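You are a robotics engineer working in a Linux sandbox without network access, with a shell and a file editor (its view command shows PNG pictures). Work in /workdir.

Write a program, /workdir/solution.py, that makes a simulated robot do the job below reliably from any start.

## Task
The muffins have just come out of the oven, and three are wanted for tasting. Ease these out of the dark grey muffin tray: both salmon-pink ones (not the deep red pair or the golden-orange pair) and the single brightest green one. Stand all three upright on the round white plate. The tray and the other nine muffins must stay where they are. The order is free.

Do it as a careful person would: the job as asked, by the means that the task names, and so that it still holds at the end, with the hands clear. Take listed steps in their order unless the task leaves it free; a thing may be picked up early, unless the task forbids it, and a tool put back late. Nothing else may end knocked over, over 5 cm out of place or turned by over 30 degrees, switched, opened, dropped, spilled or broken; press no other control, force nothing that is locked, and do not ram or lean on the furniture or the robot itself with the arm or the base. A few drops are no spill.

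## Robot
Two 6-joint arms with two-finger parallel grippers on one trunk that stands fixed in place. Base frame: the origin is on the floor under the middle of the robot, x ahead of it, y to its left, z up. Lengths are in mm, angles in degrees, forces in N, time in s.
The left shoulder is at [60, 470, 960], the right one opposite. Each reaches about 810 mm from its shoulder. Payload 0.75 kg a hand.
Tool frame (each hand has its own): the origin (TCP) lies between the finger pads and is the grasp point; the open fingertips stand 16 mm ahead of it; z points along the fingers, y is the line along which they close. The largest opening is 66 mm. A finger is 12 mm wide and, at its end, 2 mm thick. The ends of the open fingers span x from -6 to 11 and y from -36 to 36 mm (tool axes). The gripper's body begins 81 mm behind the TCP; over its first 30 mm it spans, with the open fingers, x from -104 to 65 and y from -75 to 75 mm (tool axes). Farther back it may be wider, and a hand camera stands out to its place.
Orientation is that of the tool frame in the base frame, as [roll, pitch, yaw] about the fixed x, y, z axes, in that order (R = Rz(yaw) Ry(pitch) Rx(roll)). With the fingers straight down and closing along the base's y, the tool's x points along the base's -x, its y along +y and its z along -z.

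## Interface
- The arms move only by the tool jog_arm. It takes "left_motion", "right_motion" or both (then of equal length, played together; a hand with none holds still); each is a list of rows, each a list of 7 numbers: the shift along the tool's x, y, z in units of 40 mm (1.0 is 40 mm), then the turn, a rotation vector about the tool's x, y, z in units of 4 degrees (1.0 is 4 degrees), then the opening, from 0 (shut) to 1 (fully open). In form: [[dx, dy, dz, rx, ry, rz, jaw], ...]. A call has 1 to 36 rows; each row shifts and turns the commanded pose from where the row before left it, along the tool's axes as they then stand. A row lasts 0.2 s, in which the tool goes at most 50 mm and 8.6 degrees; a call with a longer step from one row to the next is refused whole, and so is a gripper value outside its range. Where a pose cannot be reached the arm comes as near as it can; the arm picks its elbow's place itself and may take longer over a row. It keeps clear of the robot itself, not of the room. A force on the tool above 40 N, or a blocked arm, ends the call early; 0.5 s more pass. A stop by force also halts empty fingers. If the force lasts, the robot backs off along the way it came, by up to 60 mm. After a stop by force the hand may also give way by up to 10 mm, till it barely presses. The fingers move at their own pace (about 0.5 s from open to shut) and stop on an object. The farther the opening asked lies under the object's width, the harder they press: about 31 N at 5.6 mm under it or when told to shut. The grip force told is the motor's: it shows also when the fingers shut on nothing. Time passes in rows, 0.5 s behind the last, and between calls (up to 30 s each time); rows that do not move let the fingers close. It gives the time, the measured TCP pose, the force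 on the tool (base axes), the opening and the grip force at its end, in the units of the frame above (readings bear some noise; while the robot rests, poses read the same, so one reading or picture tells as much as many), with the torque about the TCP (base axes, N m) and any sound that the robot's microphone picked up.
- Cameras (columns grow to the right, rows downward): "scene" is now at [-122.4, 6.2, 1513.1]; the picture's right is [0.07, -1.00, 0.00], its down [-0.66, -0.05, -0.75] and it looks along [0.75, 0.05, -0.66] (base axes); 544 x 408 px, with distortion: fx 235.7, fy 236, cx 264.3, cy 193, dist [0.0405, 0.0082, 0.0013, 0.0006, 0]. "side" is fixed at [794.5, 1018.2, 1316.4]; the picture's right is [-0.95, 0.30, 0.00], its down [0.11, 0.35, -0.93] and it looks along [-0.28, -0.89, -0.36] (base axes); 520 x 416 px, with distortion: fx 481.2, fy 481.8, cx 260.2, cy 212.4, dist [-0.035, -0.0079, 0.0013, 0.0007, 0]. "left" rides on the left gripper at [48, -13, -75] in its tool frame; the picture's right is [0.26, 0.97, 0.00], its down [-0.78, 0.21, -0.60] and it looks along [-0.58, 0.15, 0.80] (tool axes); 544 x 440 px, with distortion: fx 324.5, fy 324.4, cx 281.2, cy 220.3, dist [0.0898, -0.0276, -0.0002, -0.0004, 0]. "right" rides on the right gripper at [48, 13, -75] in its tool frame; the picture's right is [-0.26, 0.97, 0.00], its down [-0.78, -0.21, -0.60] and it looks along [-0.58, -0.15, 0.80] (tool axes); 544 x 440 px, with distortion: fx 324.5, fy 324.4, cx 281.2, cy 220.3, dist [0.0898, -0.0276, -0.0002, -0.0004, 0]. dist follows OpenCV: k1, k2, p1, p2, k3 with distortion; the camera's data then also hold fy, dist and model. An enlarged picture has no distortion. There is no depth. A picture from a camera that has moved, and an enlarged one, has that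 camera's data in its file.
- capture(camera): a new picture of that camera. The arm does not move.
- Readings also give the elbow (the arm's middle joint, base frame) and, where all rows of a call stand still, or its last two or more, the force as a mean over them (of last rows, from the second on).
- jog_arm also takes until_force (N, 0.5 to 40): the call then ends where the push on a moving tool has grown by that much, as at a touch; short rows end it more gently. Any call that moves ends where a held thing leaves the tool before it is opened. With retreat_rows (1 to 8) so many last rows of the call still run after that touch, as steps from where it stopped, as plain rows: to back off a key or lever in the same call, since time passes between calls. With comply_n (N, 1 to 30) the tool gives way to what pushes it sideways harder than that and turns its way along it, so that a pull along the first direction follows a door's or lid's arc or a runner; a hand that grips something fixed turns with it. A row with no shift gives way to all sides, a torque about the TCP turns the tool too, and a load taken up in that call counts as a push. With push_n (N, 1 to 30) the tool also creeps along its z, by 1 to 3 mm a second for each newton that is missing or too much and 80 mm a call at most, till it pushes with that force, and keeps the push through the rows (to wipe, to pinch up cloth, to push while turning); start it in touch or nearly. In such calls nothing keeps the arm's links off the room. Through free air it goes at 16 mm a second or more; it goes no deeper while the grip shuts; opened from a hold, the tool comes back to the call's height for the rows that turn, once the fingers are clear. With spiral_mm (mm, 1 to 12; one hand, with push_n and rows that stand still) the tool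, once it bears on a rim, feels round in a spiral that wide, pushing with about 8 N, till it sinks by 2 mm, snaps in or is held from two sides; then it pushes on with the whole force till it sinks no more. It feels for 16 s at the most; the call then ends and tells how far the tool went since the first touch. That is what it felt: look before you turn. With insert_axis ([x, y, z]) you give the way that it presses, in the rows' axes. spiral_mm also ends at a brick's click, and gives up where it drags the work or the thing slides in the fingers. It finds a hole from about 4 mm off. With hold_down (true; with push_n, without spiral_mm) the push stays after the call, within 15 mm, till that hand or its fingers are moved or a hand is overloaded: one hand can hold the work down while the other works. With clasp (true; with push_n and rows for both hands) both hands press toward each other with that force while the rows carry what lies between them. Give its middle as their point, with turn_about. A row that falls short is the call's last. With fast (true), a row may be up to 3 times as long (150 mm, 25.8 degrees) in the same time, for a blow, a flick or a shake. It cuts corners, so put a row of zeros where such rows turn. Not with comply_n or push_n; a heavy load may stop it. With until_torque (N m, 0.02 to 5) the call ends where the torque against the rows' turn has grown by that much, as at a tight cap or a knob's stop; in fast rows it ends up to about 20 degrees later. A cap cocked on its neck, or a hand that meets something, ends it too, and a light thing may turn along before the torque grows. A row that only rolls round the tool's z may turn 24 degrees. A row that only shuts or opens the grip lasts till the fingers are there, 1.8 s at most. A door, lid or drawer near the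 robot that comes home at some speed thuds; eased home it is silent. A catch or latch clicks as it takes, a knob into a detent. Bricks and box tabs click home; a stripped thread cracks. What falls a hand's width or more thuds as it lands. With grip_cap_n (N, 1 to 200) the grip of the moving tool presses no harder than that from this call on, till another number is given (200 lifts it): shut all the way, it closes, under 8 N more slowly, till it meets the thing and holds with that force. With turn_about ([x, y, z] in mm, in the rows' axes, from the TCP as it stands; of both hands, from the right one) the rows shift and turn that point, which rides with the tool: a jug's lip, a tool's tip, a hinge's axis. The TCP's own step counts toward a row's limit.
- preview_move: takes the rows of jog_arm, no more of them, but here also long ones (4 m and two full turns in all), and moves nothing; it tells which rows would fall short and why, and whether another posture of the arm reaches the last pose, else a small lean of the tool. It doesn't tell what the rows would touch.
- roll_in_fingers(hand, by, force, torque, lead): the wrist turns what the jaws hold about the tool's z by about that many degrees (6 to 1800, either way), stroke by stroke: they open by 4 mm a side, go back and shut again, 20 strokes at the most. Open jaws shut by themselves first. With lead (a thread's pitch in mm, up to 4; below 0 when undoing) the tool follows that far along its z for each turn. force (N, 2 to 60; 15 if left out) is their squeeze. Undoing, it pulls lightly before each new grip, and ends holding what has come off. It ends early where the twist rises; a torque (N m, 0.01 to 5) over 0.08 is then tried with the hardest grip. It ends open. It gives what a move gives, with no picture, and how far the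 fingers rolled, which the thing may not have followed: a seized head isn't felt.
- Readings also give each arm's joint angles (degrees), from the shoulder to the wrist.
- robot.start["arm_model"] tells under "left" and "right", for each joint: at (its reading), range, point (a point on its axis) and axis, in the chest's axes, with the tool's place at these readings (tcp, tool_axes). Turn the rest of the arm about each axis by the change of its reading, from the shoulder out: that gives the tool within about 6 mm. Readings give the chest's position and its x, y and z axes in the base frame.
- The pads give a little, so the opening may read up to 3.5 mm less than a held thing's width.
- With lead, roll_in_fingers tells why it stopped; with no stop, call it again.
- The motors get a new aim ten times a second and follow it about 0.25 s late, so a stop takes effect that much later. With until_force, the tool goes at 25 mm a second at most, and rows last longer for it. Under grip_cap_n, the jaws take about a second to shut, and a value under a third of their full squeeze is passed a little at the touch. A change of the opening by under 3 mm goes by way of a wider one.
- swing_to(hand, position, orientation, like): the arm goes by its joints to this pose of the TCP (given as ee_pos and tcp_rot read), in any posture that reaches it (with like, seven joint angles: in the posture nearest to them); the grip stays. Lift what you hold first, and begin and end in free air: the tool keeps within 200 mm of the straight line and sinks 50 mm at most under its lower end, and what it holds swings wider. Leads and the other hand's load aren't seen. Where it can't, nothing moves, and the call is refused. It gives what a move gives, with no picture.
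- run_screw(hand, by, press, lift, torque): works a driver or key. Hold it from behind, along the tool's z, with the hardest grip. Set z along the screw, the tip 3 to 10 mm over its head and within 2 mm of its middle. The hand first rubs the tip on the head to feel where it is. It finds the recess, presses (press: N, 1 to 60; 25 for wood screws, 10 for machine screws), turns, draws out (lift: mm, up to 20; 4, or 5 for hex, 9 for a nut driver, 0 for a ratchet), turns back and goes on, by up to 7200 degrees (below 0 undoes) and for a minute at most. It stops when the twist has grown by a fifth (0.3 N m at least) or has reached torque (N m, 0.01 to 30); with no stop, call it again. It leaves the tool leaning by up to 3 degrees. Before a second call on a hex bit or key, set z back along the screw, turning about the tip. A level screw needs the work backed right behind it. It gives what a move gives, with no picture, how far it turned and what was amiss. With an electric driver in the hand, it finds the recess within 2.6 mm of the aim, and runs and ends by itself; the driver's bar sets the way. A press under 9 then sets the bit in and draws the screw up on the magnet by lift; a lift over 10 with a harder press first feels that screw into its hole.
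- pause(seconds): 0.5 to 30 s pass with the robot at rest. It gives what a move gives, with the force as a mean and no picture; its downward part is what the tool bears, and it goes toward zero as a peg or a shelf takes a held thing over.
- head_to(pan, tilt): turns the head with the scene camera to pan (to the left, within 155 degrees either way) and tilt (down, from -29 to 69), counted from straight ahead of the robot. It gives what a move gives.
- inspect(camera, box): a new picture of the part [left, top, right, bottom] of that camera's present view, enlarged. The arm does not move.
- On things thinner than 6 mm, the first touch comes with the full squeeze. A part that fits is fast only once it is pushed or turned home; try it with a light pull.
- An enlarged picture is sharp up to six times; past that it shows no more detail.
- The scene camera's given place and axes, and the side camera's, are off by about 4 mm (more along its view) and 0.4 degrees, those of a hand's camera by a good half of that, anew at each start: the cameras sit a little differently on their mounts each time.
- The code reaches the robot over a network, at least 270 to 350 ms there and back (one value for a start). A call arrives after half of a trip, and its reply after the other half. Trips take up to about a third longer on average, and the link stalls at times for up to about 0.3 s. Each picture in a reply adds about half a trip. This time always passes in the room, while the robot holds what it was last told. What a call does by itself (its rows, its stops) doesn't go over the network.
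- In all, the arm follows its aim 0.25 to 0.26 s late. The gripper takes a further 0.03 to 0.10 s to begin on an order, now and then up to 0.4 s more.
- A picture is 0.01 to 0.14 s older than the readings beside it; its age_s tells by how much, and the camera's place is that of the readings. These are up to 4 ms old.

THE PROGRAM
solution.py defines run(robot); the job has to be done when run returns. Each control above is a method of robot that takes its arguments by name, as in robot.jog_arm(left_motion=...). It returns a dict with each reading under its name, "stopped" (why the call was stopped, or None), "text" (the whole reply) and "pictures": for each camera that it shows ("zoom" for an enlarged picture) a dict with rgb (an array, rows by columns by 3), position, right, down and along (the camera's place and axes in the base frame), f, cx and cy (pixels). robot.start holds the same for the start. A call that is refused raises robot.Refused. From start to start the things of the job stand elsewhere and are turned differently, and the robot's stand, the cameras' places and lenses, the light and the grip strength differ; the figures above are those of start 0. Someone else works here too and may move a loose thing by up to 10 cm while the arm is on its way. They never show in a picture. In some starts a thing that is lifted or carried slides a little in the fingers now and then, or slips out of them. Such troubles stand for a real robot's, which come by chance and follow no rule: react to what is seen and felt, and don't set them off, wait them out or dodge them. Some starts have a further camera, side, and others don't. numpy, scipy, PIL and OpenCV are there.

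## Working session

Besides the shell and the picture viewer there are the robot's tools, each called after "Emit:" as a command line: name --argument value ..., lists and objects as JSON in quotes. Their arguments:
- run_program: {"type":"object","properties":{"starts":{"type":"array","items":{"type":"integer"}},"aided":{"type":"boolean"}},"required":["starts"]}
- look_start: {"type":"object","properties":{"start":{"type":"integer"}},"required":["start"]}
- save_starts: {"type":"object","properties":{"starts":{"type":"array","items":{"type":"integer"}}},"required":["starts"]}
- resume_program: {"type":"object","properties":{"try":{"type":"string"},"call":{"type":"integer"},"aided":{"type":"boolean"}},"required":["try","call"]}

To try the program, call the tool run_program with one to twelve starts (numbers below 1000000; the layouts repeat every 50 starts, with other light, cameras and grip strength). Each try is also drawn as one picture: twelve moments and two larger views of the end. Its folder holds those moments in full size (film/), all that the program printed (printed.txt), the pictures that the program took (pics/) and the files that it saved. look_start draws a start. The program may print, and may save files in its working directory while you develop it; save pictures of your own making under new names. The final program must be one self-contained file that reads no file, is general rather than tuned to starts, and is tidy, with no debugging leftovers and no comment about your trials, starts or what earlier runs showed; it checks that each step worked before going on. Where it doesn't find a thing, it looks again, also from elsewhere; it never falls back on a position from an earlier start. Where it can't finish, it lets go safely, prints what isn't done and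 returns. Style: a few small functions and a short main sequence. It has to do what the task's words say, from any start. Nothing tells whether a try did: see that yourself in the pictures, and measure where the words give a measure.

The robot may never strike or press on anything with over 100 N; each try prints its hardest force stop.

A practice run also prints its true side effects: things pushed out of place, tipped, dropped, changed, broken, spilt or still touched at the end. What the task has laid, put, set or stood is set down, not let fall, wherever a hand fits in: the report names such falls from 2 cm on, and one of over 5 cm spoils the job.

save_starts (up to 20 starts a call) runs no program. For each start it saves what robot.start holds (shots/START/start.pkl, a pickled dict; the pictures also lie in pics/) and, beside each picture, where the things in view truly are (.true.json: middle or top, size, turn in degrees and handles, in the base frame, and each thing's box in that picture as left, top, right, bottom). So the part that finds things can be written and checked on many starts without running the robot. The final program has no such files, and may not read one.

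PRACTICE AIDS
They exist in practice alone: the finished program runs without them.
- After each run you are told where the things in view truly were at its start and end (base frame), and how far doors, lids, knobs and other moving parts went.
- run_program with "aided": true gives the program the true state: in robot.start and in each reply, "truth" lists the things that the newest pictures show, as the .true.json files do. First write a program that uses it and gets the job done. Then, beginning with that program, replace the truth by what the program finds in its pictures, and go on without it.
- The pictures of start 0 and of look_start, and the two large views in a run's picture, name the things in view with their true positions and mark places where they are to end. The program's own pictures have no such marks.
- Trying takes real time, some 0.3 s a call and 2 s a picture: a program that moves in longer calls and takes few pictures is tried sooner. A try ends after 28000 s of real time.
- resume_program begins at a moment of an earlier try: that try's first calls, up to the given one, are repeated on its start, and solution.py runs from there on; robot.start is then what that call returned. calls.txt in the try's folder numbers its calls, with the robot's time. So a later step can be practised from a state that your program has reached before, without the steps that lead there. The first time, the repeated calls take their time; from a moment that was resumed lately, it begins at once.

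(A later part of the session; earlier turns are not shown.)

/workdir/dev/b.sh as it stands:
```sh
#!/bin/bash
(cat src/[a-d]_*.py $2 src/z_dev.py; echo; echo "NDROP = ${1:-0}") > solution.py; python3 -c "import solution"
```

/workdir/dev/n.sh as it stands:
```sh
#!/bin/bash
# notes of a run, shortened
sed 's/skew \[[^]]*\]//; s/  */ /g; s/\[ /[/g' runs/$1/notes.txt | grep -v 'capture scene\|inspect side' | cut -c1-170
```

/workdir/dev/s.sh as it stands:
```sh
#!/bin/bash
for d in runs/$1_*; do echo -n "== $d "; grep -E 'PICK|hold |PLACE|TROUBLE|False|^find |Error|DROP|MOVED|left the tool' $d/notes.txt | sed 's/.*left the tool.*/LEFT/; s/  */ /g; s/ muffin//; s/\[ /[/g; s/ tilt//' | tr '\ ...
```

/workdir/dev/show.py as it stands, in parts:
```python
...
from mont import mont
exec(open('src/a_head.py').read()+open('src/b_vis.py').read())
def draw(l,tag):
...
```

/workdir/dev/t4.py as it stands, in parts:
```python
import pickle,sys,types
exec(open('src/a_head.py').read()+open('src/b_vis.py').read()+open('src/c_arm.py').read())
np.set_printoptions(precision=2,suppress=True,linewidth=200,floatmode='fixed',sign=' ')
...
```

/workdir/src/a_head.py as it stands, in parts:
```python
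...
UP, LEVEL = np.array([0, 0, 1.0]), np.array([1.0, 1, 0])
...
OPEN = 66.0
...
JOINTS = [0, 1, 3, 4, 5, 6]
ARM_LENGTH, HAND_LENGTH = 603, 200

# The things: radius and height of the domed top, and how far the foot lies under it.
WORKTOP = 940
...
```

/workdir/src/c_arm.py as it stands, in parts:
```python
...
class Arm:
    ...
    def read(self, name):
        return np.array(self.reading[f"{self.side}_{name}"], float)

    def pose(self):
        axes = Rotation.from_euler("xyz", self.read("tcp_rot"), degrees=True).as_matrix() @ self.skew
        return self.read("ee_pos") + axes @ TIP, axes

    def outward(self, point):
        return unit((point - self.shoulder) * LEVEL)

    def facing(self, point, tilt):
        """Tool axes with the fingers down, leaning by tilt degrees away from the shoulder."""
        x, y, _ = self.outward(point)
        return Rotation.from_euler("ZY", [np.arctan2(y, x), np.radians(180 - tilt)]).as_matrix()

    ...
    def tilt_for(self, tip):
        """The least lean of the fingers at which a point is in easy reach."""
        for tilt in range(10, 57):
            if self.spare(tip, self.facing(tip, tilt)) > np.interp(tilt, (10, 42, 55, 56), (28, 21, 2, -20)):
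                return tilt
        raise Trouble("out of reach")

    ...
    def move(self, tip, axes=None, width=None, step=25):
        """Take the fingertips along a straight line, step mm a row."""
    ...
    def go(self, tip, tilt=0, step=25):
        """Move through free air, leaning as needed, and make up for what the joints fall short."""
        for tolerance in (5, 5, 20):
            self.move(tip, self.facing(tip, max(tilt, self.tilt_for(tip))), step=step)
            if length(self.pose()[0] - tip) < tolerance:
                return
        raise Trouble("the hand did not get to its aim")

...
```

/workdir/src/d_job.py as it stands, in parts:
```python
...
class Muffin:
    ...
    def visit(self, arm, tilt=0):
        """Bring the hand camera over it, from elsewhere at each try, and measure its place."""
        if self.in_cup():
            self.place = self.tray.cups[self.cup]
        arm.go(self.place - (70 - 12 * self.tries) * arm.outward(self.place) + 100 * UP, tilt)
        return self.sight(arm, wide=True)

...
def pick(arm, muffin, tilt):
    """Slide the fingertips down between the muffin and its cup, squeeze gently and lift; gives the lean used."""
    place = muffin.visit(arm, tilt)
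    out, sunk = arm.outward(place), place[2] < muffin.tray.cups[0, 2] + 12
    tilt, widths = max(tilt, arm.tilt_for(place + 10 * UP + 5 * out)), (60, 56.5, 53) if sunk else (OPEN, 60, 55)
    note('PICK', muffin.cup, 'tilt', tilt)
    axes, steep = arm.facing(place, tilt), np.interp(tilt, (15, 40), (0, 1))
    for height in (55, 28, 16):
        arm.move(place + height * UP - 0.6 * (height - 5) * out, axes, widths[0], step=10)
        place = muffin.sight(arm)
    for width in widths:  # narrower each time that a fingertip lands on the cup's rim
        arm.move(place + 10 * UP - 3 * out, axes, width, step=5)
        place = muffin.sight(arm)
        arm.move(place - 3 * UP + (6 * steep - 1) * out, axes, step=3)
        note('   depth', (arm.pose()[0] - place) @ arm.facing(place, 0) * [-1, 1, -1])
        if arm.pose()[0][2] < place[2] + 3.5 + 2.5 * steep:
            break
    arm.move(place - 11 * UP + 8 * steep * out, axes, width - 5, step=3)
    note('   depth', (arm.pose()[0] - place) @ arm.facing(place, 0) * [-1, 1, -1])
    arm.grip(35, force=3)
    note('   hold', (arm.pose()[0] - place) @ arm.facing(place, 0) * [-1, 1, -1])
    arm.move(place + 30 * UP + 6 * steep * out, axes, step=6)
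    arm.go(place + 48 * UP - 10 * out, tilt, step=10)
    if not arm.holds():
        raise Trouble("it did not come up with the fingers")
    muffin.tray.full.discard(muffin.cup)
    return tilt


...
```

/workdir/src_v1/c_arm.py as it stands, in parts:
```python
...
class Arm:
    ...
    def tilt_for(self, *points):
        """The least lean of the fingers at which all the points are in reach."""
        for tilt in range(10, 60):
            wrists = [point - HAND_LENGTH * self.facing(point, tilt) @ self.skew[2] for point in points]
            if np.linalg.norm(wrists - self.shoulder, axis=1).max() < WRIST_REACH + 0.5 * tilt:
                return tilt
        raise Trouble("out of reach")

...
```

Emit:
run_program --starts '[123,30,32,33,34,36,37,39,3,15]'

```text
start 123: the program ran to its end; ended at 393 s after 193 calls; force stops 0; side effects: none; picture: runs/022_start123/film.png
truly, at the start (base frame, mm): pink muffin middle [730.0, 505.0, 930.0]; plate top [576.0, 15.0, 946.0], turned -72.0 degrees; pink muffin middle [728.0, 587.0, 932.0]; bright green muffin middle [811.0, 590.0, 932.0]; side plate middle [576.0, 15.0, 950.0], turned -72.0 degrees
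truly, at the end (base frame, mm): pink muffin middle [563.0, -21.0, 963.0]; plate top [576.0, 15.0, 946.0], turned -72.0 degrees; pink muffin middle [614.0, 29.0, 964.0]; bright green muffin middle [817.0, 594.0, 932.0]
truly, parts that move: cooker front right knob turns from 0 (shut) to 160 (open) degrees: 0 at the start, 0 to 0 on the way, 0 at the end; cooker back right knob turns from 0 (shut) to 160 (open) degrees: 0 at the start, 0 to 0 on the way, 0 at the end; top drawer slides from 0 (shut) to 615 (open) mm: 0 at the start, 0 to 0 on the way, 0 at the end; second drawer slides from 0 (shut) to 615 (open) mm: 0 at the start, 0 to 0 on the way, 0 at the end
Trouble with the green muffin: it did not come up with the fingers.
Trouble with the green muffin: the hand camera does not find it in its cup.
Trouble with the green muffin: the hand camera does not find its top.
Trouble with the green muffin: the hand camera does not find it in its cup.
Not done: the green muffin does not stand upright on the plate.

start 30: the program ran to its end; ended at 216 s after 117 calls; force stops 0; side effects: none; picture: runs/022_start30/film.png
truly, at the start (base frame, mm): pink muffin middle [530.0, 505.0, 930.0]; plate top [373.0, 27.0, 946.0], turned -64.0 degrees; pink muffin middle [528.0, 587.0, 932.0]; bright green muffin middle [611.0, 590.0, 932.0]; side plate middle [373.0, 27.0, 950.0], turned -64.0 degrees; wooden coaster middle [544.0, 316.0, 944.0], turned -94.0 degrees; soda bottle middle [648.0, 301.0, 1031.0], turned -70.0 degrees; cooker front right knob middle [377.0, 475.0, 825.0], turned to 0.0 degrees (shut 0.0, open 160.0); cooling rack middle [670.0, -100.0, 949.0], turned -90.0 degrees; top drawer middle [580.0, 98.0, 803.0], slid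 to 0.0 (shut 0.0, open 615.0)
truly, at the end (base frame, mm): pink muffin middle [359.0, -12.0, 963.0]; plate top [373.0, 27.0, 946.0], turned -64.0 degrees; pink muffin middle [420.0, 33.0, 964.0]; bright green muffin middle [353.0, 59.0, 965.0]; cooker oven dial middle [378.0, 700.0, 825.0], turned to 0.0 degrees (shut 0.0, open 260.0); red muffin middle [525.0, 671.0, 932.0]; red muffin middle [521.0, 755.0, 931.0]; cooker back right knob middle [377.0, 565.0, 825.0], turned to 0.0 degrees (shut 0.0, open 160.0); cooker back left knob middle [378.0, 835.0, 825.0], turned to 0.0 degrees (shut 0.0, open 160.0); cooker front right knob middle [377.0, 475.0, 825.0], turned to 0.0 degrees (shut 0.0, open 160.0); cooker front left knob middle [378.0, 925.0, 825.0], turned to 0.0 degrees (shut 0.0, open 160.0)
truly, parts that move: cooker front right knob turns from 0 (shut) to 160 (open) degrees: 0 at the start, 0 to 0 on the way, 0 at the end; top drawer slides from 0 (shut) to 615 (open) mm: 0 at the start, 0 to 0 on the way, 0 at the end; cooker back right knob turns from 0 (shut) to 160 (open) degrees: 0 at the start, 0 to 0 on the way, 0 at the end; cooker oven dial turns from 0 (shut) to 260 (open) degrees: 0 at the start, 0 to 0 on the way, 0 at the end; cooker back left knob turns from 0 (shut) to 160 (open) degrees: 0 at the start, 0 to 0 on the way, 0 at the end; cooker front left knob turns from 0 (shut) to 160 (open) degrees: 0 at the start, 0 to 0 on the way, 0 at the end; second drawer slides from 0 (shut) to 615 (open) mm: 0 at the start, 0 to 0 on the way, 0 at the end

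start 32: the program ran to its end; ended at 204 s after 118 calls; force stops 0; side effects: none; picture: runs/022_start32/film.png
truly, at the start (base frame, mm): pink muffin middle [480.0, 455.0, 930.0]; plate top [367.0, 81.0, 946.0], turned -93.0 degrees; pink muffin middle [478.0, 537.0, 932.0]; bright green muffin middle [561.0, 540.0, 932.0]; wooden coaster middle [494.0, 266.0, 944.0], turned -94.0 degrees; side plate middle [367.0, 81.0, 950.0], turned -93.0 degrees; lid middle [598.0, 251.0, 1118.0], turned -70.0 degrees; soda bottle middle [598.0, 251.0, 1031.0], turned -70.0 degrees; cooker front right knob middle [327.0, 425.0, 825.0], turned to 0.0 degrees (shut 0.0, open 160.0); pale green muffin middle [564.0, 457.0, 932.0]; large burner cap middle [490.0, 507.0, 901.0], turned -90.0 degrees; large burner crown middle [490.0, 507.0, 892.0], turned -90.0 degrees; cooling rack middle [620.0, -150.0, 949.0], turned -90.0 degrees; cooker back right knob middle [327.0, 515.0, 825.0], turned to 0.0 degrees (shut 0.0, open 160.0); recipe sheet middle [715.0, 182.0, 998.0], its own corners [[666.0, 249.0, 940.0], [690.0, 103.0, 941.0], [765.0, 115.0, 1055.0], [745.0, 262.0, 1053.0]], 60% lying open; top drawer middle [530.0, 48.0, 803.0], slid to 0.0 (shut 0.0, open 615.0)
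truly, at the end (base frame, mm): pink muffin middle [353.0, 45.0, 963.0]; plate top [367.0, 81.0, 946.0], turned -93.0 degrees; pink muffin middle [413.0, 85.0, 964.0]; bright green muffin middle [343.0, 116.0, 965.0]; red muffin middle [472.0, 706.0, 931.0]; cooker oven dial middle [328.0, 650.0, 825.0], turned to 0.0 degrees (shut 0.0, open 260.0); red muffin middle [476.0, 622.0, 932.0]; cooker back left knob middle [328.0, 785.0, 825.0], turned to 0.0 degrees (shut 0.0, open 160.0); cooker back right knob middle [327.0, 515.0, 825.0], turned to 0.0 degrees (shut 0.0, open 160.0); cooker front left knob middle [328.0, 875.0, 825.0], turned to 0.0 degrees (shut 0.0, open 160.0); small burner cap middle [493.0, 793.0, 901.0], turned -90.0 degrees; small burner crown middle [493.0, 793.0, 892.0], turned -90.0 degrees; yellow muffin middle [556.0, 708.0, 932.0]; large burner cap middle [490.0, 507.0, 901.0], turned -90.0 degrees; yellow muffin middle [558.0, 625.0, 932.0]; large burner crown middle [490.0, 507.0, 892.0], turned -90.0 degrees
truly, parts that move: cooker front right knob turns from 0 (shut) to 160 (open) degrees: 0 at the start, 0 to 0 on the way, 0 at the end; cooker back right knob turns from 0 (shut) to 160 (open) degrees: 0 at the start, 0 to 0 on the way, 0 at the end; top drawer slides from 0 (shut) to 615 (open) mm: 0 at the start, 0 to 0 on the way, 0 at the end; cooker oven dial turns from 0 (shut) to 260 (open) degrees: 0 at the start, 0 to 0 on the way, 0 at the end; cooker back left knob turns from 0 (shut) to 160 (open) degrees: 0 at the start, 0 to 0 on the way, 0 at the end; cooker front left knob turns from 0 (shut) to 160 (open) degrees: 0 at the start, 0 to 0 on the way, 0 at the end; second drawer slides from 0 (shut) to 615 (open)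 mm: 0 at the start, 0 to 0 on the way, 0 at the end

start 33: the program ran to its end; ended at 216 s after 121 calls; force stops 0; side effects: none; picture: runs/022_start33/film.png
truly, at the start (base frame, mm): pink muffin middle [630.0, 555.0, 930.0]; plate top [476.0, 131.0, 946.0], turned 121.0 degrees; pink muffin middle [628.0, 637.0, 932.0]; bright green muffin middle [711.0, 640.0, 932.0]; side plate middle [476.0, 131.0, 950.0], turned 121.0 degrees; wooden coaster middle [644.0, 366.0, 944.0], turned -94.0 degrees
truly, at the end (base frame, mm): pink muffin middle [469.0, 89.0, 963.0]; plate top [476.0, 131.0, 946.0], turned 121.0 degrees; pink muffin middle [514.0, 147.0, 964.0]; bright green muffin middle [437.0, 158.0, 965.0]
truly, parts that move: cooker front right knob turns from 0 (shut) to 160 (open) degrees: 0 at the start, 0 to 0 on the way, 0 at the end; cooker back right knob turns from 0 (shut) to 160 (open) degrees: 0 at the start, 0 to 0 on the way, 0 at the end; top drawer slides from 0 (shut) to 615 (open) mm: 0 at the start, 0 to 0 on the way, 0 at the end; second drawer slides from 0 (shut) to 615 (open) mm: 0 at the start, 0 to 0 on the way, 0 at the end

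start 34: the program ran to its end; ended at 206 s after 120 calls; force stops 0; side effects: none; picture: runs/022_start34/film.png
truly, at the start (base frame, mm): pink muffin middle [530.0, 605.0, 930.0]; plate top [378.0, 186.0, 946.0], turned -106.0 degrees; pink muffin middle [528.0, 687.0, 932.0]; bright green muffin middle [611.0, 690.0, 932.0]; side plate middle [378.0, 186.0, 950.0], turned -106.0 degrees; wooden coaster middle [544.0, 416.0, 944.0], turned -94.0 degrees; lid middle [648.0, 401.0, 1118.0], turned -70.0 degrees; soda bottle middle [648.0, 401.0, 1031.0], turned -70.0 degrees; stoneware mixing bowl middle [685.0, -585.0, 1002.0], turned -90.0 degrees; cooker front right knob middle [377.0, 575.0, 825.0], turned to 0.0 degrees (shut 0.0, open 160.0)
truly, at the end (base frame, mm): pink muffin middle [367.0, 141.0, 963.0]; plate top [378.0, 186.0, 946.0], turned -106.0 degrees; pink muffin middle [416.0, 196.0, 965.0]; bright green muffin middle [343.0, 214.0, 965.0]; cooker back right knob middle [377.0, 665.0, 825.0], turned to 0.0 degrees (shut 0.0, open 160.0); cooker oven dial middle [377.0, 800.0, 825.0], turned to 0.0 degrees (shut 0.0, open 260.0); cooker front right knob middle [377.0, 575.0, 825.0], turned to 0.0 degrees (shut 0.0, open 160.0); red muffin middle [525.0, 770.0, 932.0]; red muffin middle [521.0, 854.0, 931.0]; large burner cap middle [540.0, 657.0, 901.0], turned -90.0 degrees; large burner crown middle [540.0, 657.0, 892.0], turned -90.0 degrees
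truly, parts that move: cooker front right knob turns from 0 (shut) to 160 (open) degrees: 0 at the start, 0 to 0 on the way, 0 at the end; cooker back right knob turns from 0 (shut) to 160 (open) degrees: 0 at the start, 0 to 0 on the way, 0 at the end; cooker oven dial turns from 0 (shut) to 260 (open) degrees: 0 at the start, 0 to 0 on the way, 0 at the end; top drawer slides from 0 (shut) to 615 (open) mm: 0 at the start, 0 to 0 on the way, 0 at the end; second drawer slides from 0 (shut) to 615 (open) mm: 0 at the start, 0 to 0 on the way, 0 at the end

start 36: the program ran to its end; ended at 225 s after 126 calls; force stops 0; side effects: none; picture: runs/022_start36/film.png
truly, at the start (base frame, mm): pink muffin middle [530.0, 405.0, 930.0]; plate top [380.0, -33.0, 946.0], turned 43.0 degrees; pink muffin middle [528.0, 487.0, 932.0]; bright green muffin middle [611.0, 490.0, 932.0]; side plate middle [380.0, -33.0, 950.0], turned 43.0 degrees; wooden coaster middle [544.0, 216.0, 944.0], turned -94.0 degrees; lid middle [648.0, 201.0, 1118.0], turned -70.0 degrees; soda bottle middle [648.0, 201.0, 1031.0], turned -70.0 degrees; cooker front right knob middle [377.0, 375.0, 825.0], turned to 0.0 degrees (shut 0.0, open 160.0); cooling rack middle [670.0, -200.0, 949.0], turned -90.0 degrees; top drawer middle [580.0, -2.0, 803.0], slid to 0.0 (shut 0.0, open 615.0)
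truly, at the end (base frame, mm): pink muffin middle [360.0, -70.0, 963.0]; plate top [380.0, -33.0, 946.0], turned 43.0 degrees; pink muffin middle [426.0, -32.0, 964.0]; bright green muffin middle [355.0, 4.0, 965.0]; cooker back left knob middle [377.0, 735.0, 825.0], turned to 0.0 degrees (shut 0.0, open 160.0); cooker oven dial middle [377.0, 600.0, 825.0], turned to 0.0 degrees (shut 0.0, open 260.0); red muffin middle [521.0, 654.0, 931.0]; cooker front left knob middle [377.0, 825.0, 825.0], turned to 0.0 degrees (shut 0.0, open 160.0); red muffin middle [525.0, 570.0, 932.0]; cooker back right knob middle [377.0, 465.0, 825.0], turned to 0.0 degrees (shut 0.0, open 160.0)
truly, parts that move: cooker front right knob turns from 0 (shut) to 160 (open) degrees: 0 at the start, 0 to 0 on the way, 0 at the end; top drawer slides from 0 (shut) to 615 (open) mm: 0 at the start, 0 to 0 on the way, 0 at the end; cooker back right knob turns from 0 (shut) to 160 (open) degrees: 0 at the start, 0 to 0 on the way, 0 at the end; cooker oven dial turns from 0 (shut) to 260 (open) degrees: 0 at the start, 0 to 0 on the way, 0 at the end; cooker back left knob turns from 0 (shut) to 160 (open) degrees: 0 at the start, 0 to 0 on the way, 0 at the end; cooker front left knob turns from 0 (shut) to 160 (open) degrees: 0 at the start, 0 to 0 on the way, 0 at the end; second drawer slides from 0 (shut) to 615 (open) mm: 0 at the start, 0 to 0 on the way, 0 at the end

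start 37: the program ran to its end; ended at 210 s after 118 calls; force stops 0; side effects: none; picture: runs/022_start37/film.png
truly, at the start (base frame, mm): pink muffin middle [580.0, 505.0, 930.0]; plate top [415.0, 111.0, 946.0], turned 13.0 degrees; pink muffin middle [578.0, 587.0, 932.0]; bright green muffin middle [661.0, 590.0, 932.0]; side plate middle [415.0, 111.0, 950.0], turned 13.0 degrees; wooden coaster middle [594.0, 316.0, 944.0], turned -94.0 degrees; cooker front right knob middle [427.0, 475.0, 825.0], turned to 0.0 degrees (shut 0.0, open 160.0); lid middle [698.0, 301.0, 1118.0], turned -70.0 degrees; soda bottle middle [698.0, 301.0, 1031.0], turned -70.0 degrees
truly, at the end (base frame, mm): pink muffin middle [402.0, 71.0, 963.0]; plate top [415.0, 111.0, 946.0], turned 13.0 degrees; pink muffin middle [456.0, 120.0, 964.0]; bright green muffin middle [382.0, 141.0, 964.0]; cooker oven dial middle [427.0, 700.0, 825.0], turned to 0.0 degrees (shut 0.0, open 260.0); cooker back right knob middle [427.0, 565.0, 825.0], turned to 0.0 degrees (shut 0.0, open 160.0); cooker back left knob middle [427.0, 835.0, 825.0], turned to 0.0 degrees (shut 0.0, open 160.0)
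truly, parts that move: cooker front right knob turns from 0 (shut) to 160 (open) degrees: 0 at the start, 0 to 0 on the way, 0 at the end; cooker back right knob turns from 0 (shut) to 160 (open) degrees: 0 at the start, 0 to 0 on the way, 0 at the end; cooker oven dial turns from 0 (shut) to 260 (open) degrees: 0 at the start, 0 to 0 on the way, 0 at the end; cooker back left knob turns from 0 (shut) to 160 (open) degrees: 0 at the start, 0 to 0 on the way, 0 at the end; top drawer slides from 0 (shut) to 615 (open) mm: 0 at the start, 0 to 0 on the way, 0 at the end; second drawer slides from 0 (shut) to 615 (open) mm: 0 at the start, 0 to 0 on the way, 0 at the end

start 39: the program ran to its end; ended at 203 s after 122 calls; force stops 0; side effects: none; picture: runs/022_start39/film.png
truly, at the start (base frame, mm): pink muffin middle [530.0, 555.0, 930.0]; plate top [383.0, 138.0, 946.0], turned 146.0 degrees; pink muffin middle [528.0, 637.0, 932.0]; bright green muffin middle [611.0, 640.0, 932.0]; wooden coaster middle [544.0, 366.0, 944.0], turned -94.0 degrees; lid middle [648.0, 351.0, 1118.0], turned -70.0 degrees; soda bottle middle [648.0, 351.0, 1031.0], turned -70.0 degrees; large burner cap middle [540.0, 607.0, 901.0], turned -90.0 degrees; pale green muffin middle [614.0, 557.0, 932.0]; cooker front right knob middle [377.0, 525.0, 825.0], turned to 0.0 degrees (shut 0.0, open 160.0); large burner crown middle [540.0, 607.0, 892.0], turned -90.0 degrees; cooker back right knob middle [377.0, 615.0, 825.0], turned to 0.0 degrees (shut 0.0, open 160.0); side plate middle [383.0, 138.0, 950.0], turned 146.0 degrees; red muffin middle [525.0, 721.0, 932.0]; muffin tin middle [609.0, 682.0, 925.0], turned -88.0 degrees; orange muffin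 middle [698.0, 560.0, 932.0]
truly, at the end (base frame, mm): pink muffin middle [370.0, 97.0, 963.0]; plate top [383.0, 138.0, 946.0], turned 146.0 degrees; pink muffin middle [424.0, 151.0, 964.0]; bright green muffin middle [354.0, 170.0, 964.0]; cooker oven dial middle [377.0, 750.0, 825.0], turned to 0.0 degrees (shut 0.0, open 260.0); cooker back right knob middle [377.0, 615.0, 825.0], turned to 0.0 degrees (shut 0.0, open 160.0); red muffin middle [525.0, 721.0, 932.0]; red muffin middle [521.0, 805.0, 931.0]; cooker front right knob middle [377.0, 525.0, 825.0], turned to 0.0 degrees (shut 0.0, open 160.0); cooker back left knob middle [377.0, 885.0, 825.0], turned to 0.0 degrees (shut 0.0, open 160.0)
truly, parts that move: cooker front right knob turns from 0 (shut) to 160 (open) degrees: 0 at the start, 0 to 0 on the way, 0 at the end; cooker back right knob turns from 0 (shut) to 160 (open) degrees: 0 at the start, 0 to 0 on the way, 0 at the end; cooker oven dial turns from 0 (shut) to 260 (open) degrees: 0 at the start, 0 to 0 on the way, 0 at the end; cooker back left knob turns from 0 (shut) to 160 (open) degrees: 0 at the start, 0 to 0 on the way, 0 at the end; top drawer slides from 0 (shut) to 615 (open) mm: 0 at the start, 0 to 0 on the way, 0 at the end; second drawer slides from 0 (shut) to 615 (open) mm: 0 at the start, 0 to 0 on the way, 0 at the end

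start 3: the program ran to its end; ended at 214 s after 116 calls; force stops 0; side effects: none; picture: runs/022_start3/film.png
truly, at the start (base frame, mm): pink muffin middle [580.0, 555.0, 930.0]; plate top [414.0, 27.0, 946.0], turned -69.0 degrees; pink muffin middle [578.0, 637.0, 932.0]; bright green muffin middle [661.0, 640.0, 932.0]; side plate middle [414.0, 27.0, 950.0], turned -69.0 degrees; wooden coaster middle [594.0, 366.0, 944.0], turned -94.0 degrees; lid middle [698.0, 351.0, 1118.0], turned -70.0 degrees; soda bottle middle [698.0, 351.0, 1031.0], turned -70.0 degrees; top drawer middle [630.0, 148.0, 803.0], slid to 0.0 (shut 0.0, open 615.0)
truly, at the end (base frame, mm): pink muffin middle [400.0, -12.0, 963.0]; plate top [414.0, 27.0, 946.0], turned -69.0 degrees; pink muffin middle [460.0, 32.0, 964.0]; bright green muffin middle [387.0, 64.0, 965.0]; cooker oven dial middle [427.0, 750.0, 825.0], turned to 0.0 degrees (shut 0.0, open 260.0); cooker back right knob middle [427.0, 615.0, 825.0], turned to 0.0 degrees (shut 0.0, open 160.0)
truly, parts that move: top drawer slides from 0 (shut) to 615 (open) mm: 0 at the start, 0 to 0 on the way, 0 at the end; cooker back right knob turns from 0 (shut) to 160 (open) degrees: 0 at the start, 0 to 0 on the way, 0 at the end; cooker oven dial turns from 0 (shut) to 260 (open) degrees: 0 at the start, 0 to 0 on the way, 0 at the end; second drawer slides from 0 (shut) to 615 (open) mm: 0 at the start, 0 to 0 on the way, 0 at the end

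start 15: the program ran to its end; ended at 214 s after 117 calls; force stops 0; side effects: none; picture: runs/022_start15/film.png
truly, at the start (base frame, mm): pink muffin middle [480.0, 655.0, 930.0]; plate top [324.0, 124.0, 946.0], turned 29.0 degrees; pink muffin middle [478.0, 737.0, 932.0]; bright green muffin middle [561.0, 740.0, 932.0]; wooden coaster middle [494.0, 466.0, 944.0], turned -94.0 degrees; side plate middle [324.0, 124.0, 950.0], turned 29.0 degrees; lid middle [598.0, 451.0, 1118.0], turned -70.0 degrees; soda bottle middle [598.0, 451.0, 1031.0], turned -70.0 degrees; stoneware mixing bowl middle [635.0, -535.0, 1002.0], turned -90.0 degrees; top drawer middle [530.0, 248.0, 803.0], slid to 0.0 (shut 0.0, open 615.0); cooker front right knob middle [327.0, 625.0, 825.0], turned to 0.0 degrees (shut 0.0, open 160.0); recipe sheet middle [715.0, 382.0, 998.0], its own corners [[666.0, 449.0, 940.0], [690.0, 303.0, 941.0], [765.0, 316.0, 1055.0], [745.0, 462.0, 1053.0]], 60% lying open; pale green muffin middle [564.0, 657.0, 932.0]; measuring jug middle [565.0, -790.0, 1012.0], turned -70.0 degrees; large burner cap middle [490.0, 707.0, 901.0], turned -90.0 degrees; cookery book middle [764.0, 409.0, 1055.0], turned -83.0 degrees
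truly, at the end (base frame, mm): pink muffin middle [309.0, 86.0, 963.0]; plate top [324.0, 124.0, 946.0], turned 29.0 degrees; pink muffin middle [366.0, 131.0, 965.0]; bright green muffin middle [297.0, 158.0, 965.0]; cooker back right knob middle [327.0, 715.0, 825.0], turned to 0.0 degrees (shut 0.0, open 160.0); cooker front right knob middle [327.0, 625.0, 825.0], turned to 0.0 degrees (shut 0.0, open 160.0); red muffin middle [475.0, 821.0, 932.0]; cooker oven dial middle [327.0, 850.0, 825.0], turned to 0.0 degrees (shut 0.0, open 260.0); large burner cap middle [490.0, 707.0, 901.0], turned -90.0 degrees; large burner crown middle [490.0, 707.0, 892.0], turned -90.0 degrees; red muffin middle [471.0, 905.0, 931.0]; measuring jug middle [565.0, -790.0, 1012.0], turned -70.0 degrees; pale green muffin middle [564.0, 657.0, 932.0]; wooden coaster middle [494.0, 466.0, 944.0], turned -94.0 degrees; muffin tin middle [559.0, 782.0, 925.0], turned -88.0 degrees
truly, parts that move: top drawer slides from 0 (shut) to 615 (open) mm: 0 at the start, 0 to 0 on the way, 0 at the end; cooker front right knob turns from 0 (shut) to 160 (open) degrees: 0 at the start, 0 to 0 on the way, 0 at the end; cooker back right knob turns from 0 (shut) to 160 (open) degrees: 0 at the start, 0 to 0 on the way, 0 at the end; cooker oven dial turns from 0 (shut) to 260 (open) degrees: 0 at the start, 0 to 0 on the way, 0 at the end; second drawer slides from 0 (shut) to 615 (open) mm: 0 at the start, 0 to 0 on the way, 0 at the end
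```

```bash
cd /workdir && dev/s.sh 022 | cut -c1-260 | sed 's/runs.022_//'; dev/n.sh 022_start123 | grep -A150 'PICK 5' | grep -v 'casts\|head\|plate\|top good\|1150.0\|inspect' | cut -c1-110 | head -78; ls runs/022_start123/pics | grep -c side; python3 - <<'E'
import pickle,glob
for r in glob.glob('runs/02*_start*23')+glob.glob('runs/02*_start73'): print(r, [p.split('/')[-1] for p in glob.glob(r+'/pics/000*png')])
E
```

```text
== start123 PICK 0 37; hold [12.7 -1.3 -6.8];PLACE 45;PICK 1 39; hold [10.7 0.2 -5.6];PLACE 45;PICK 5 56; hold [4.6 -3.3 3.0];TROUBLE it did not come up with the fingers;find 0.59 [787.1 566.6 973.1] 0.004;TROUBLE the hand camera does not find it in i
== start15 PICK 0 10; hold [0.2 -0.1 -13.4];PLACE 10;PICK 1 10; hold [1.3 0.1 -11.4];PLACE 10;PICK 5 12; hold [0.9 -0.1 -12.6];PLACE 12;39 1.0;29 1.0;32 1.0;
== start3 PICK 0 10; hold [1.1 -0.6 -11.6];PLACE 17;PICK 1 10; hold [1.5 -0.2 -13.7];PLACE 17;PICK 5 26; hold [5.8 -0.7 -9.6];PLACE 26;33 1.0;21 1.0;27 1.0;
== start30 PICK 0 10; hold [0.9 -0.2 -11.4];PLACE 10;PICK 1 10; hold [0.4 -0.2 -11.9];PLACE 11;PICK 5 10; hold [0.2 -0.8 -10.9];PLACE 10;32 1.0;25 1.0;31 1.0;
== start32 PICK 0 10; hold [-0.5 1.2 -11.4];PLACE 10;PICK 1 10; hold [0.6 0.3 -12.1];PLACE 10;PICK 5 10; hold [0.3 -0.7 -12.6];PLACE 10;36 1.0;32 1.0;29 1.0;
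== start33 PICK 0 13; hold [0.8 -0.1 -11.5];PLACE 13;PICK 1 17; hold [1.4 -0.2 -10.3];PLACE 17;PICK 5 36; hold [8.8 -1.4 -8.4];PLACE 36;33 1.0;26 1.0;29 1.0;
== start34 PICK 0 10; hold [0.5 -1.0 -11.3];PLACE 10;PICK 1 10; hold [0.7 -0.1 -10.2];PLACE 10;PICK 5 16; hold [2.6 0.3 -9.9];PLACE 16;38 1.0;39 1.0;25 1.0;
== start36 PICK 0 10; hold [0.9 -1.0 -13.1];PLACE 22;PICK 1 10; hold [1.1 0.5 -10.0];PLACE 22;PICK 5 10; hold [1.4 -0.5 -12.5];PLACE 10;33 1.0;31 1.0;24 1.0;
== start37 PICK 0 10; hold [1.3 -0.4 -12.1];PLACE 10;PICK 1 10; hold [1.0 -0.5 -12.7];PLACE 10;PICK 5 21; hold [3.2 -0.2 -11.7];PLACE 21;30 1.0;35 1.0;24 1.0;
== start39 PICK 0 10; hold [0.8 -0.1 -10.2];PLACE 10;PICK 1 10; hold [1.2 -0.4 -10.5];PLACE 10;PICK 5 13; hold [0.2 0.0 -13.0];PLACE 13;37 1.0;26 1.0;31 1.0;
PICK 5 tilt 56
 move l [787.5 583.4 987.8] err [1.6 0.8 -0.0] F [-16.1 -0.8 -0.1] w 59.5 g 0.1 t 183.4 
 [30] capture left 
tray [817.5 588.2 932.8] [-0.3 -0.0 -0.2] good 27 0.74 shift [0.2 -2.4 2.1]
muffin [817.1 590.2 931.5] off [-28.8 -1.5 56.2]
 move l [803.5 588.1 959.5] err [-0.0 2.3 -3.1] F [-30.0 -7.0 -2.4] w 59.5 g 0.2 t 186.3 
 [31] capture left 
tray [817.4 590.3 931.5] [-0.1 -0.4 0.2] good 31 0.57 shift [-1.2 -0.2 -0.9]
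muffin [818.6 589.9 932.4] off [-14.8 2.8 24.1]
 move l [812.0 588.9 948.4] err [1.7 -0.0 2.2] F [-6.1 -0.9 3.9] w 59.5 g 0.1 t 188.8 
 [32] capture left 
 move l [815.6 589.5 942.4] err [0.3 -0.4 -3.3] F [4.6 0.9 4.8] w 59.5 g 0.0 t 191.1 
 [33] capture left 
 move l [823.5 590.7 929.4] err [-4.1 -0.2 7.4] F [-21.3 -3.0 9.4] w 59.5 g 0.1 t 193.7 
 depth [0.9 0.5 4.4]
 move l [826.5 591.2 921.4] err [-4.0 -1.1 14.4] F [-20.6 -1.9 11.1] w 55.3 g 0.0 t 196.2 
 depth [3.9 -0.4 3.4]
 grip [823.6 587.4 935.3] F [-15.7 -3.5 11.5] w 47.3 g 1.8 t 198.9 
 hold [4.6 -3.3 3.0]
 move l [824.5 590.9 962.4] err [-13.0 0.9 -21.0] F [25.3 3.0 -3.3] w 43.6 g 2.0 t 201.2 
 move l [808.2 588.3 980.4] err [3.0 -0.8 -1.1] F [12.6 2.6 2.9] w 35.4 g 0.1 t 204.8 
 move l [808.7 588.4 980.4] err [2.5 -0.9 -1.1] F [12.6 2.6 2.9] w 35.4 g 0.1 t 204.8 
TROUBLE it did not come up with the fingers
 move l [791.4 584.4 1009.2] err [-2.6 -1.0 -13.2] F [2.5 0.4 -7.0] w 35.4 g 0.1 t 207.0 
 grip [789.5 583.5 999.5] F [14.0 2.2 4.4] w 65.8 g 0.0 t 209.7 
 move l [316.7 510.0 1149.9] err [0.4 -2.5 5.2] F [8.9 1.0 3.3] w 65.8 g 0.1 t 215.1 
 move l [316.7 510.0 1149.9] err [-2.2 -1.3 0.4] F [10.6 0.1 10.3] w 65.8 g 0.0 t 216.6 
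 move l [319.8 470.1 1149.9] err [-1.9 -1.0 1.6] F [-3.9 1.1 -8.3] w 65.8 g 0.1 t 218.4 
 move l [189.8 695.1 1149.9] err [-2.0 3.2 0.3] F [-3.4 -8.3 -9.1] w 65.8 g 0.0 t 221.9 
 move l [474.7 111.4 1094.4] err [5.3 0.7 -2.9] F [-3.5 3.3 0.9] w 65.8 g 0.1 t 228.7 
 move l [474.7 111.4 1094.4] err [2.2 -2.4 -7.9] F [11.4 -8.3 0.5] w 65.8 g 0.0 t 230.2 
 move l [474.7 111.4 1094.4] err [1.3 3.1 -0.9] F [14.3 -12.6 6.5] w 65.8 g 0.1 t 231.7 
 [36] capture left 
 move l [257.5 301.2 1149.9] err [-1.8 2.4 -2.7] F [7.9 -7.6 7.5] w 65.8 g 0.0 t 238.9 
 move l [319.8 470.1 1149.9] err [-0.2 3.3 3.6] F [-8.0 -1.4 -7.4] w 65.8 g 0.1 t 241.9 
 move l [189.8 695.1 1149.9] err [0.9 0.7 3.1] F [-3.8 -8.2 -8.5] w 65.8 g 0.1 t 245.4 
find 0.59 [787.1 566.6 973.1] 0.004
 move l [666.6 496.1 1060.8] err [1.7 4.6 0.8] F [-25.3 -0.7 -10.7] w 65.8 g 0.2 t 255.9 
 move l [758.7 577.6 1050.8] err [1.2 1.2 -9.3] F [-15.0 -2.1 -1.7] w 65.8 g 0.1 t 258.3 
 move l [758.7 577.6 1050.8] err [2.3 -0.6 -0.5] F [1.1 0.6 -8.3] w 65.8 g 0.0 t 259.7 
 [40] capture left 
tray [816.1 586.4 950.8] [0.0 0.0 0.0] good 0 0.75 shift [-6.1 6.2 14.1]
TROUBLE the hand camera does not find it in its cup
 move l [741.2 574.0 1080.4] err [-0.7 -0.3 2.4] F [31.4 5.5 5.9] w 65.8 g 0.0 t 263.0 
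 grip [740.3 573.4 1083.0] F [27.1 4.4 4.9] w 65.8 g 0.1 t 265.2 
 move l [316.9 509.1 1149.9] err [-1.8 -1.2 -0.6] F [9.0 0.6 5.9] w 65.8 g 0.0 t 270.0 
 move l [319.8 470.1 1149.9] err [-0.6 -0.5 0.9] F [-7.0 1.8 -7.0] w 65.8 g 0.0 t 271.7 
 move l [189.8 695.1 1149.9] err [-0.3 -1.1 4.0] F [-3.9 -8.4 -9.4] w 65.8 g 0.1 t 275.2 
 move l [474.7 111.5 1094.4] err [4.0 2.0 -5.5] F [-17.3 15.6 -12.7] w 65.8 g 0.0 t 281.8 
 move l [474.7 111.5 1094.4] err [-1.1 1.0 -7.6] F [21.4 -18.4 12.6] w 65.8 g 0.1 t 283.3 
 move l [474.7 111.5 1094.4] err [-0.7 0.2 1.6] F [10.4 -8.2 2.2] w 65.8 g 0.1 t 284.8 
 [43] capture left 
 move l [256.4 300.0 1149.9] err [-2.2 0.4 -1.1] F [9.5 -6.7 7.5] w 65.8 g 0.0 t 291.9 
 move l [319.8 470.1 1149.9] err [-2.1 -1.0 4.8] F [-8.1 -1.9 -11.0] w 65.8 g 0.1 t 294.9 
 move l [319.8 470.1 1149.9] err [-0.3 1.0 0.6] F [-0.4 -1.0 7.1] w 65.8 g 0.0 t 296.4 
 move l [189.8 695.1 1149.9] err [2.1 -1.0 -2.9] F [-3.0 -7.3 -6.3] w 65.8 g 0.1 t 300.0 
find 0.59 [787.0 566.5 973.1] 0.004
 move l [741.4 560.5 1073.1] err [-0.4 6.1 -1.0] F [-28.8 -3.5 -10.0] w 65.8 g 0.0 t 310.6 
 move l [741.4 560.5 1073.1] err [-0.6 -0.7 1.2] F [32.8 4.9 8.8] w 65.8 g 0.0 t 312.1 
 [47] capture left 
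TROUBLE the hand camera does not find its top
 move l [721.0 557.1 1104.3] err [2.5 -2.6 -1.2] F [30.3 3.9 7.7] w 65.8 g 0.1 t 314.9 
 grip [723.0 554.6 1103.2] F [27.6 3.6 7.4] w 65.8 g 0.0 t 316.9 
 move l [317.7 502.9 1149.9] err [-0.5 0.4 -0.5] F [10.7 0.2 7.2] w 65.8 g 0.0 t 321.6 
 move l [319.8 470.1 1149.9] err [-0.5 1.0 0.3] F [-3.1 1.2 -8.2] w 65.8 g 0.1 t 323.4 
 move l [189.8 695.1 1149.9] err [-1.7 0.5 0.6] F [-3.5 -8.2 -9.5] w 65.8 g 0.0 t 326.9 
 move l [474.6 111.4 1094.5] err [2.0 0.8 -4.9] F [-18.5 15.3 -12.7] w 65.8 g 0.1 t 333.7 
 move l [474.6 111.4 1094.5] err [-0.5 -1.1 -0.3] F [-0.7 1.5 -7.6] w 65.8 g 0.0 t 335.2 
 [50] capture left 
 move l [256.1 299.6 1149.9] err [-0.9 0.4 1.1] F [8.5 -7.8 6.0] w 65.8 g 0.2 t 342.3 
 move l [319.8 470.1 1149.9] err [-1.4 3.8 3.4] F [-9.1 -1.3 -9.2] w 65.8 g 0.1 t 345.2 
 move l [319.8 470.1 1149.9] err [0.1 -0.2 0.3] F [-0.9 1.4 5.8] w 65.8 g 0.1 t 346.7 
 move l [189.8 695.1 1149.9] err [-1.5 -0.0 -1.7] F [-3.4 -7.9 -8.6] w 65.8 g 0.0 t 350.2 
find 0.59 [790.4 570.1 973.1] 0.005
 move l [665.4 495.1 1061.5] err [2.8 4.0 -2.7] F [-25.2 -0.5 -11.1] w 65.8 g 0.1 t 360.7 
 move l [665.4 495.1 1061.5] err [1.7 -0.6 -7.4] F [29.5 1.2 9.8] w 65.8 g 0.0 t 362.2 
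 move l [665.4 495.1 1061.5] err [-1.1 1.2 -0.8] F [22.7 1.0 6.1] w 65.8 g 0.1 t 363.7 
 move l [781.2 580.2 1051.5] err [-1.5 -0.2 -2.7] F [-19.3 -3.6 -2.3] w 65.8 g 0.1 t 366.3 
2
runs/021_start123 ['000_scene.png', '000_left.png', '000_right.png', '000_side.png']
runs/020_start23 ['000_scene.png', '000_left.png', '000_right.png', '000_side.png']
runs/022_start123 ['000_scene.png', '000_left.png', '000_right.png', '000_side.png']
runs/020_start73 ['000_scene.png', '000_left.png', '000_right.png', '000_side.png']
```

```bash
cd /workdir && python3 - <<'E'
p='src/d_job.py'; s=open(p).read()
s=s.replace('''        arm.go(self.place - (70 - 12 * self.tries) * arm.outward(self.place) + 100 * UP, tilt)
''','''        back = 60 + 0.8 * arm.tilt_for(self.place) + (0, -15, 15, -30)[self.tries]
        arm.go(self.place - back * arm.outward(self.place) + 100 * UP, tilt)
''')
s=s.replace('''    tilt, widths = max(tilt, arm.tilt_for(place + 10 * UP + 5 * out)), (60, 56.5, 53) if sunk else (OPEN, 60, 55)
''','''    tilt = np.clip(arm.tilt_for(place + 5 * out), tilt, FLATTEST)
    widths = (60, 56.5, 53) if sunk else (OPEN, 60, 55)
''')
s=s.replace('''    arm.move(place + 30 * UP + 6 * steep * out, axes, step=6)
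''','''    arm.move(arm.pose()[0] + 42 * UP, arm.facing(place, tilt + 3 * steep), step=6)
''')
open(p,'w').write(s)
p='src/c_arm.py'; s=open(p).read()
s=s.replace("range(10, 57)","range(10, 60)").replace("(10, 42, 55, 56), (28, 21, 2, -20)","(10, 42, 58, 59), (28, 21, 2, -15)")
open(p,'w').write(s)
p='src/a_head.py'; s=open(p).read()
s=s.replace("ARM_LENGTH, HAND_LENGTH = 603, 200\n","ARM_LENGTH, HAND_LENGTH = 603, 200\nFLATTEST = 53.5  # the lean of the fingers, in degrees, at which the hand's camera just clears the tray\n")
open(p,'w').write(s)
E
dev/b.sh 0; sed -i "s/^    note('   hold', .*/&; side(place + [-45, 0, 25], 45); arm.look()/; s/^    arm.go(place + 48 \* UP.*/&; side(place + [-45, 0, 25], 45); arm.look()/" solution.py
```

```text
(no output)
```

Emit:
run_program --starts '[123,73,173,223]' --aided true

```text
start 123: the program ran to its end; ended at 402 s after 206 calls; force stops 0; side effects: none; picture: runs/023_start123/film.png
truly, at the start (base frame, mm): pink muffin middle [730.0, 505.0, 930.0]; plate top [576.0, 15.0, 946.0], turned -72.0 degrees; pink muffin middle [728.0, 587.0, 932.0]; bright green muffin middle [811.0, 590.0, 932.0]; side plate middle [576.0, 15.0, 950.0], turned -72.0 degrees
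truly, at the end (base frame, mm): pink muffin middle [564.0, -23.0, 963.0]; plate top [576.0, 15.0, 946.0], turned -72.0 degrees; pink muffin middle [615.0, 29.0, 964.0]; bright green muffin middle [736.0, 511.0, 939.0]
truly, parts that move: cooker front right knob turns from 0 (shut) to 160 (open) degrees: 0 at the start, 0 to 0 on the way, 0 at the end; cooker back right knob turns from 0 (shut) to 160 (open) degrees: 0 at the start, 0 to 0 on the way, 0 at the end; top drawer slides from 0 (shut) to 615 (open) mm: 0 at the start, 0 to 0 on the way, 0 at the end; second drawer slides from 0 (shut) to 615 (open) mm: 0 at the start, 0 to 0 on the way, 0 at the end; cooker oven dial turns from 0 (shut) to 260 (open) degrees: 0 at the start, 0 to 0 on the way, 0 at the end
Trouble with the green muffin: it slipped out of the fingers.
Trouble with the green muffin: the hand camera does not find its top.
Trouble with the green muffin: the hand camera does not find its top.
Trouble with the green muffin: the hand camera does not find its top.
Not done: the green muffin does not stand upright on the plate.

start 73: the program ran to its end; ended at 233 s after 138 calls; force stops 0; side effects: none; picture: runs/023_start73/film.png
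truly, at the start (base frame, mm): pink muffin middle [730.0, 505.0, 930.0]; plate top [576.0, 15.0, 946.0], turned -72.0 degrees; pink muffin middle [728.0, 587.0, 932.0]; bright green muffin middle [811.0, 590.0, 932.0]; side plate middle [576.0, 15.0, 950.0], turned -72.0 degrees
truly, at the end (base frame, mm): pink muffin middle [563.0, -21.0, 963.0]; plate top [576.0, 15.0, 946.0], turned -72.0 degrees; pink muffin middle [614.0, 29.0, 964.0]; bright green muffin middle [547.0, 39.0, 965.0]
truly, parts that move: cooker front right knob turns from 0 (shut) to 160 (open) degrees: 0 at the start, 0 to 0 on the way, 0 at the end; cooker back right knob turns from 0 (shut) to 160 (open) degrees: 0 at the start, 0 to 0 on the way, 0 at the end; top drawer slides from 0 (shut) to 615 (open) mm: 0 at the start, 0 to 0 on the way, 0 at the end; second drawer slides from 0 (shut) to 615 (open) mm: 0 at the start, 0 to 0 on the way, 0 at the end; cooker oven dial turns from 0 (shut) to 260 (open) degrees: 0 at the start, 0 to 0 on the way, 0 at the end

start 173: the program ran to its end; ended at 416 s after 215 calls; force stops 0; side effects: none; picture: runs/023_start173/film.png
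truly, at the start (base frame, mm): pink muffin middle [730.0, 505.0, 930.0]; plate top [576.0, 15.0, 946.0], turned -72.0 degrees; pink muffin middle [728.0, 587.0, 932.0]; bright green muffin middle [811.0, 590.0, 932.0]; side plate middle [576.0, 15.0, 950.0], turned -72.0 degrees
truly, at the end (base frame, mm): pink muffin middle [566.0, -26.0, 963.0]; plate top [576.0, 15.0, 946.0], turned -72.0 degrees; pink muffin middle [611.0, 33.0, 964.0]; bright green muffin middle [824.0, 593.0, 938.0]
truly, parts that move: cooker front right knob turns from 0 (shut) to 160 (open) degrees: 0 at the start, 0 to 0 on the way, 0 at the end; cooker back right knob turns from 0 (shut) to 160 (open) degrees: 0 at the start, 0 to 0 on the way, 0 at the end; top drawer slides from 0 (shut) to 615 (open) mm: 0 at the start, 0 to 0 on the way, 0 at the end; second drawer slides from 0 (shut) to 615 (open) mm: 0 at the start, 0 to 0 on the way, 0 at the end
Trouble with the green muffin: it did not come up with the fingers.
Trouble with the green muffin: the hand camera does not find it in its cup.
Trouble with the green muffin: the hand camera does not find its top.
Trouble with the green muffin: the hand camera does not find it in its cup.
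Not done: the green muffin does not stand upright on the plate.

start 223: the program ran to its end; ended at 234 s after 135 calls; force stops 0; side effects: none; picture: runs/023_start223/film.png
truly, at the start (base frame, mm): pink muffin middle [730.0, 505.0, 930.0]; plate top [576.0, 15.0, 946.0], turned -72.0 degrees; pink muffin middle [728.0, 587.0, 932.0]; bright green muffin middle [811.0, 590.0, 932.0]; side plate middle [576.0, 15.0, 950.0], turned -72.0 degrees
truly, at the end (base frame, mm): pink muffin middle [559.0, -22.0, 963.0]; plate top [576.0, 15.0, 946.0], turned -72.0 degrees; pink muffin middle [613.0, 18.0, 965.0]; bright green muffin middle [539.0, 51.0, 965.0]
truly, parts that move: cooker front right knob turns from 0 (shut) to 160 (open) degrees: 0 at the start, 0 to 0 on the way, 0 at the end; cooker back right knob turns from 0 (shut) to 160 (open) degrees: 0 at the start, 0 to 0 on the way, 0 at the end; top drawer slides from 0 (shut) to 615 (open) mm: 0 at the start, 0 to 0 on the way, 0 at the end; second drawer slides from 0 (shut) to 615 (open) mm: 0 at the start, 0 to 0 on the way, 0 at the end; cooker oven dial turns from 0 (shut) to 260 (open) degrees: 0 at the start, 0 to 0 on the way, 0 at the end
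```

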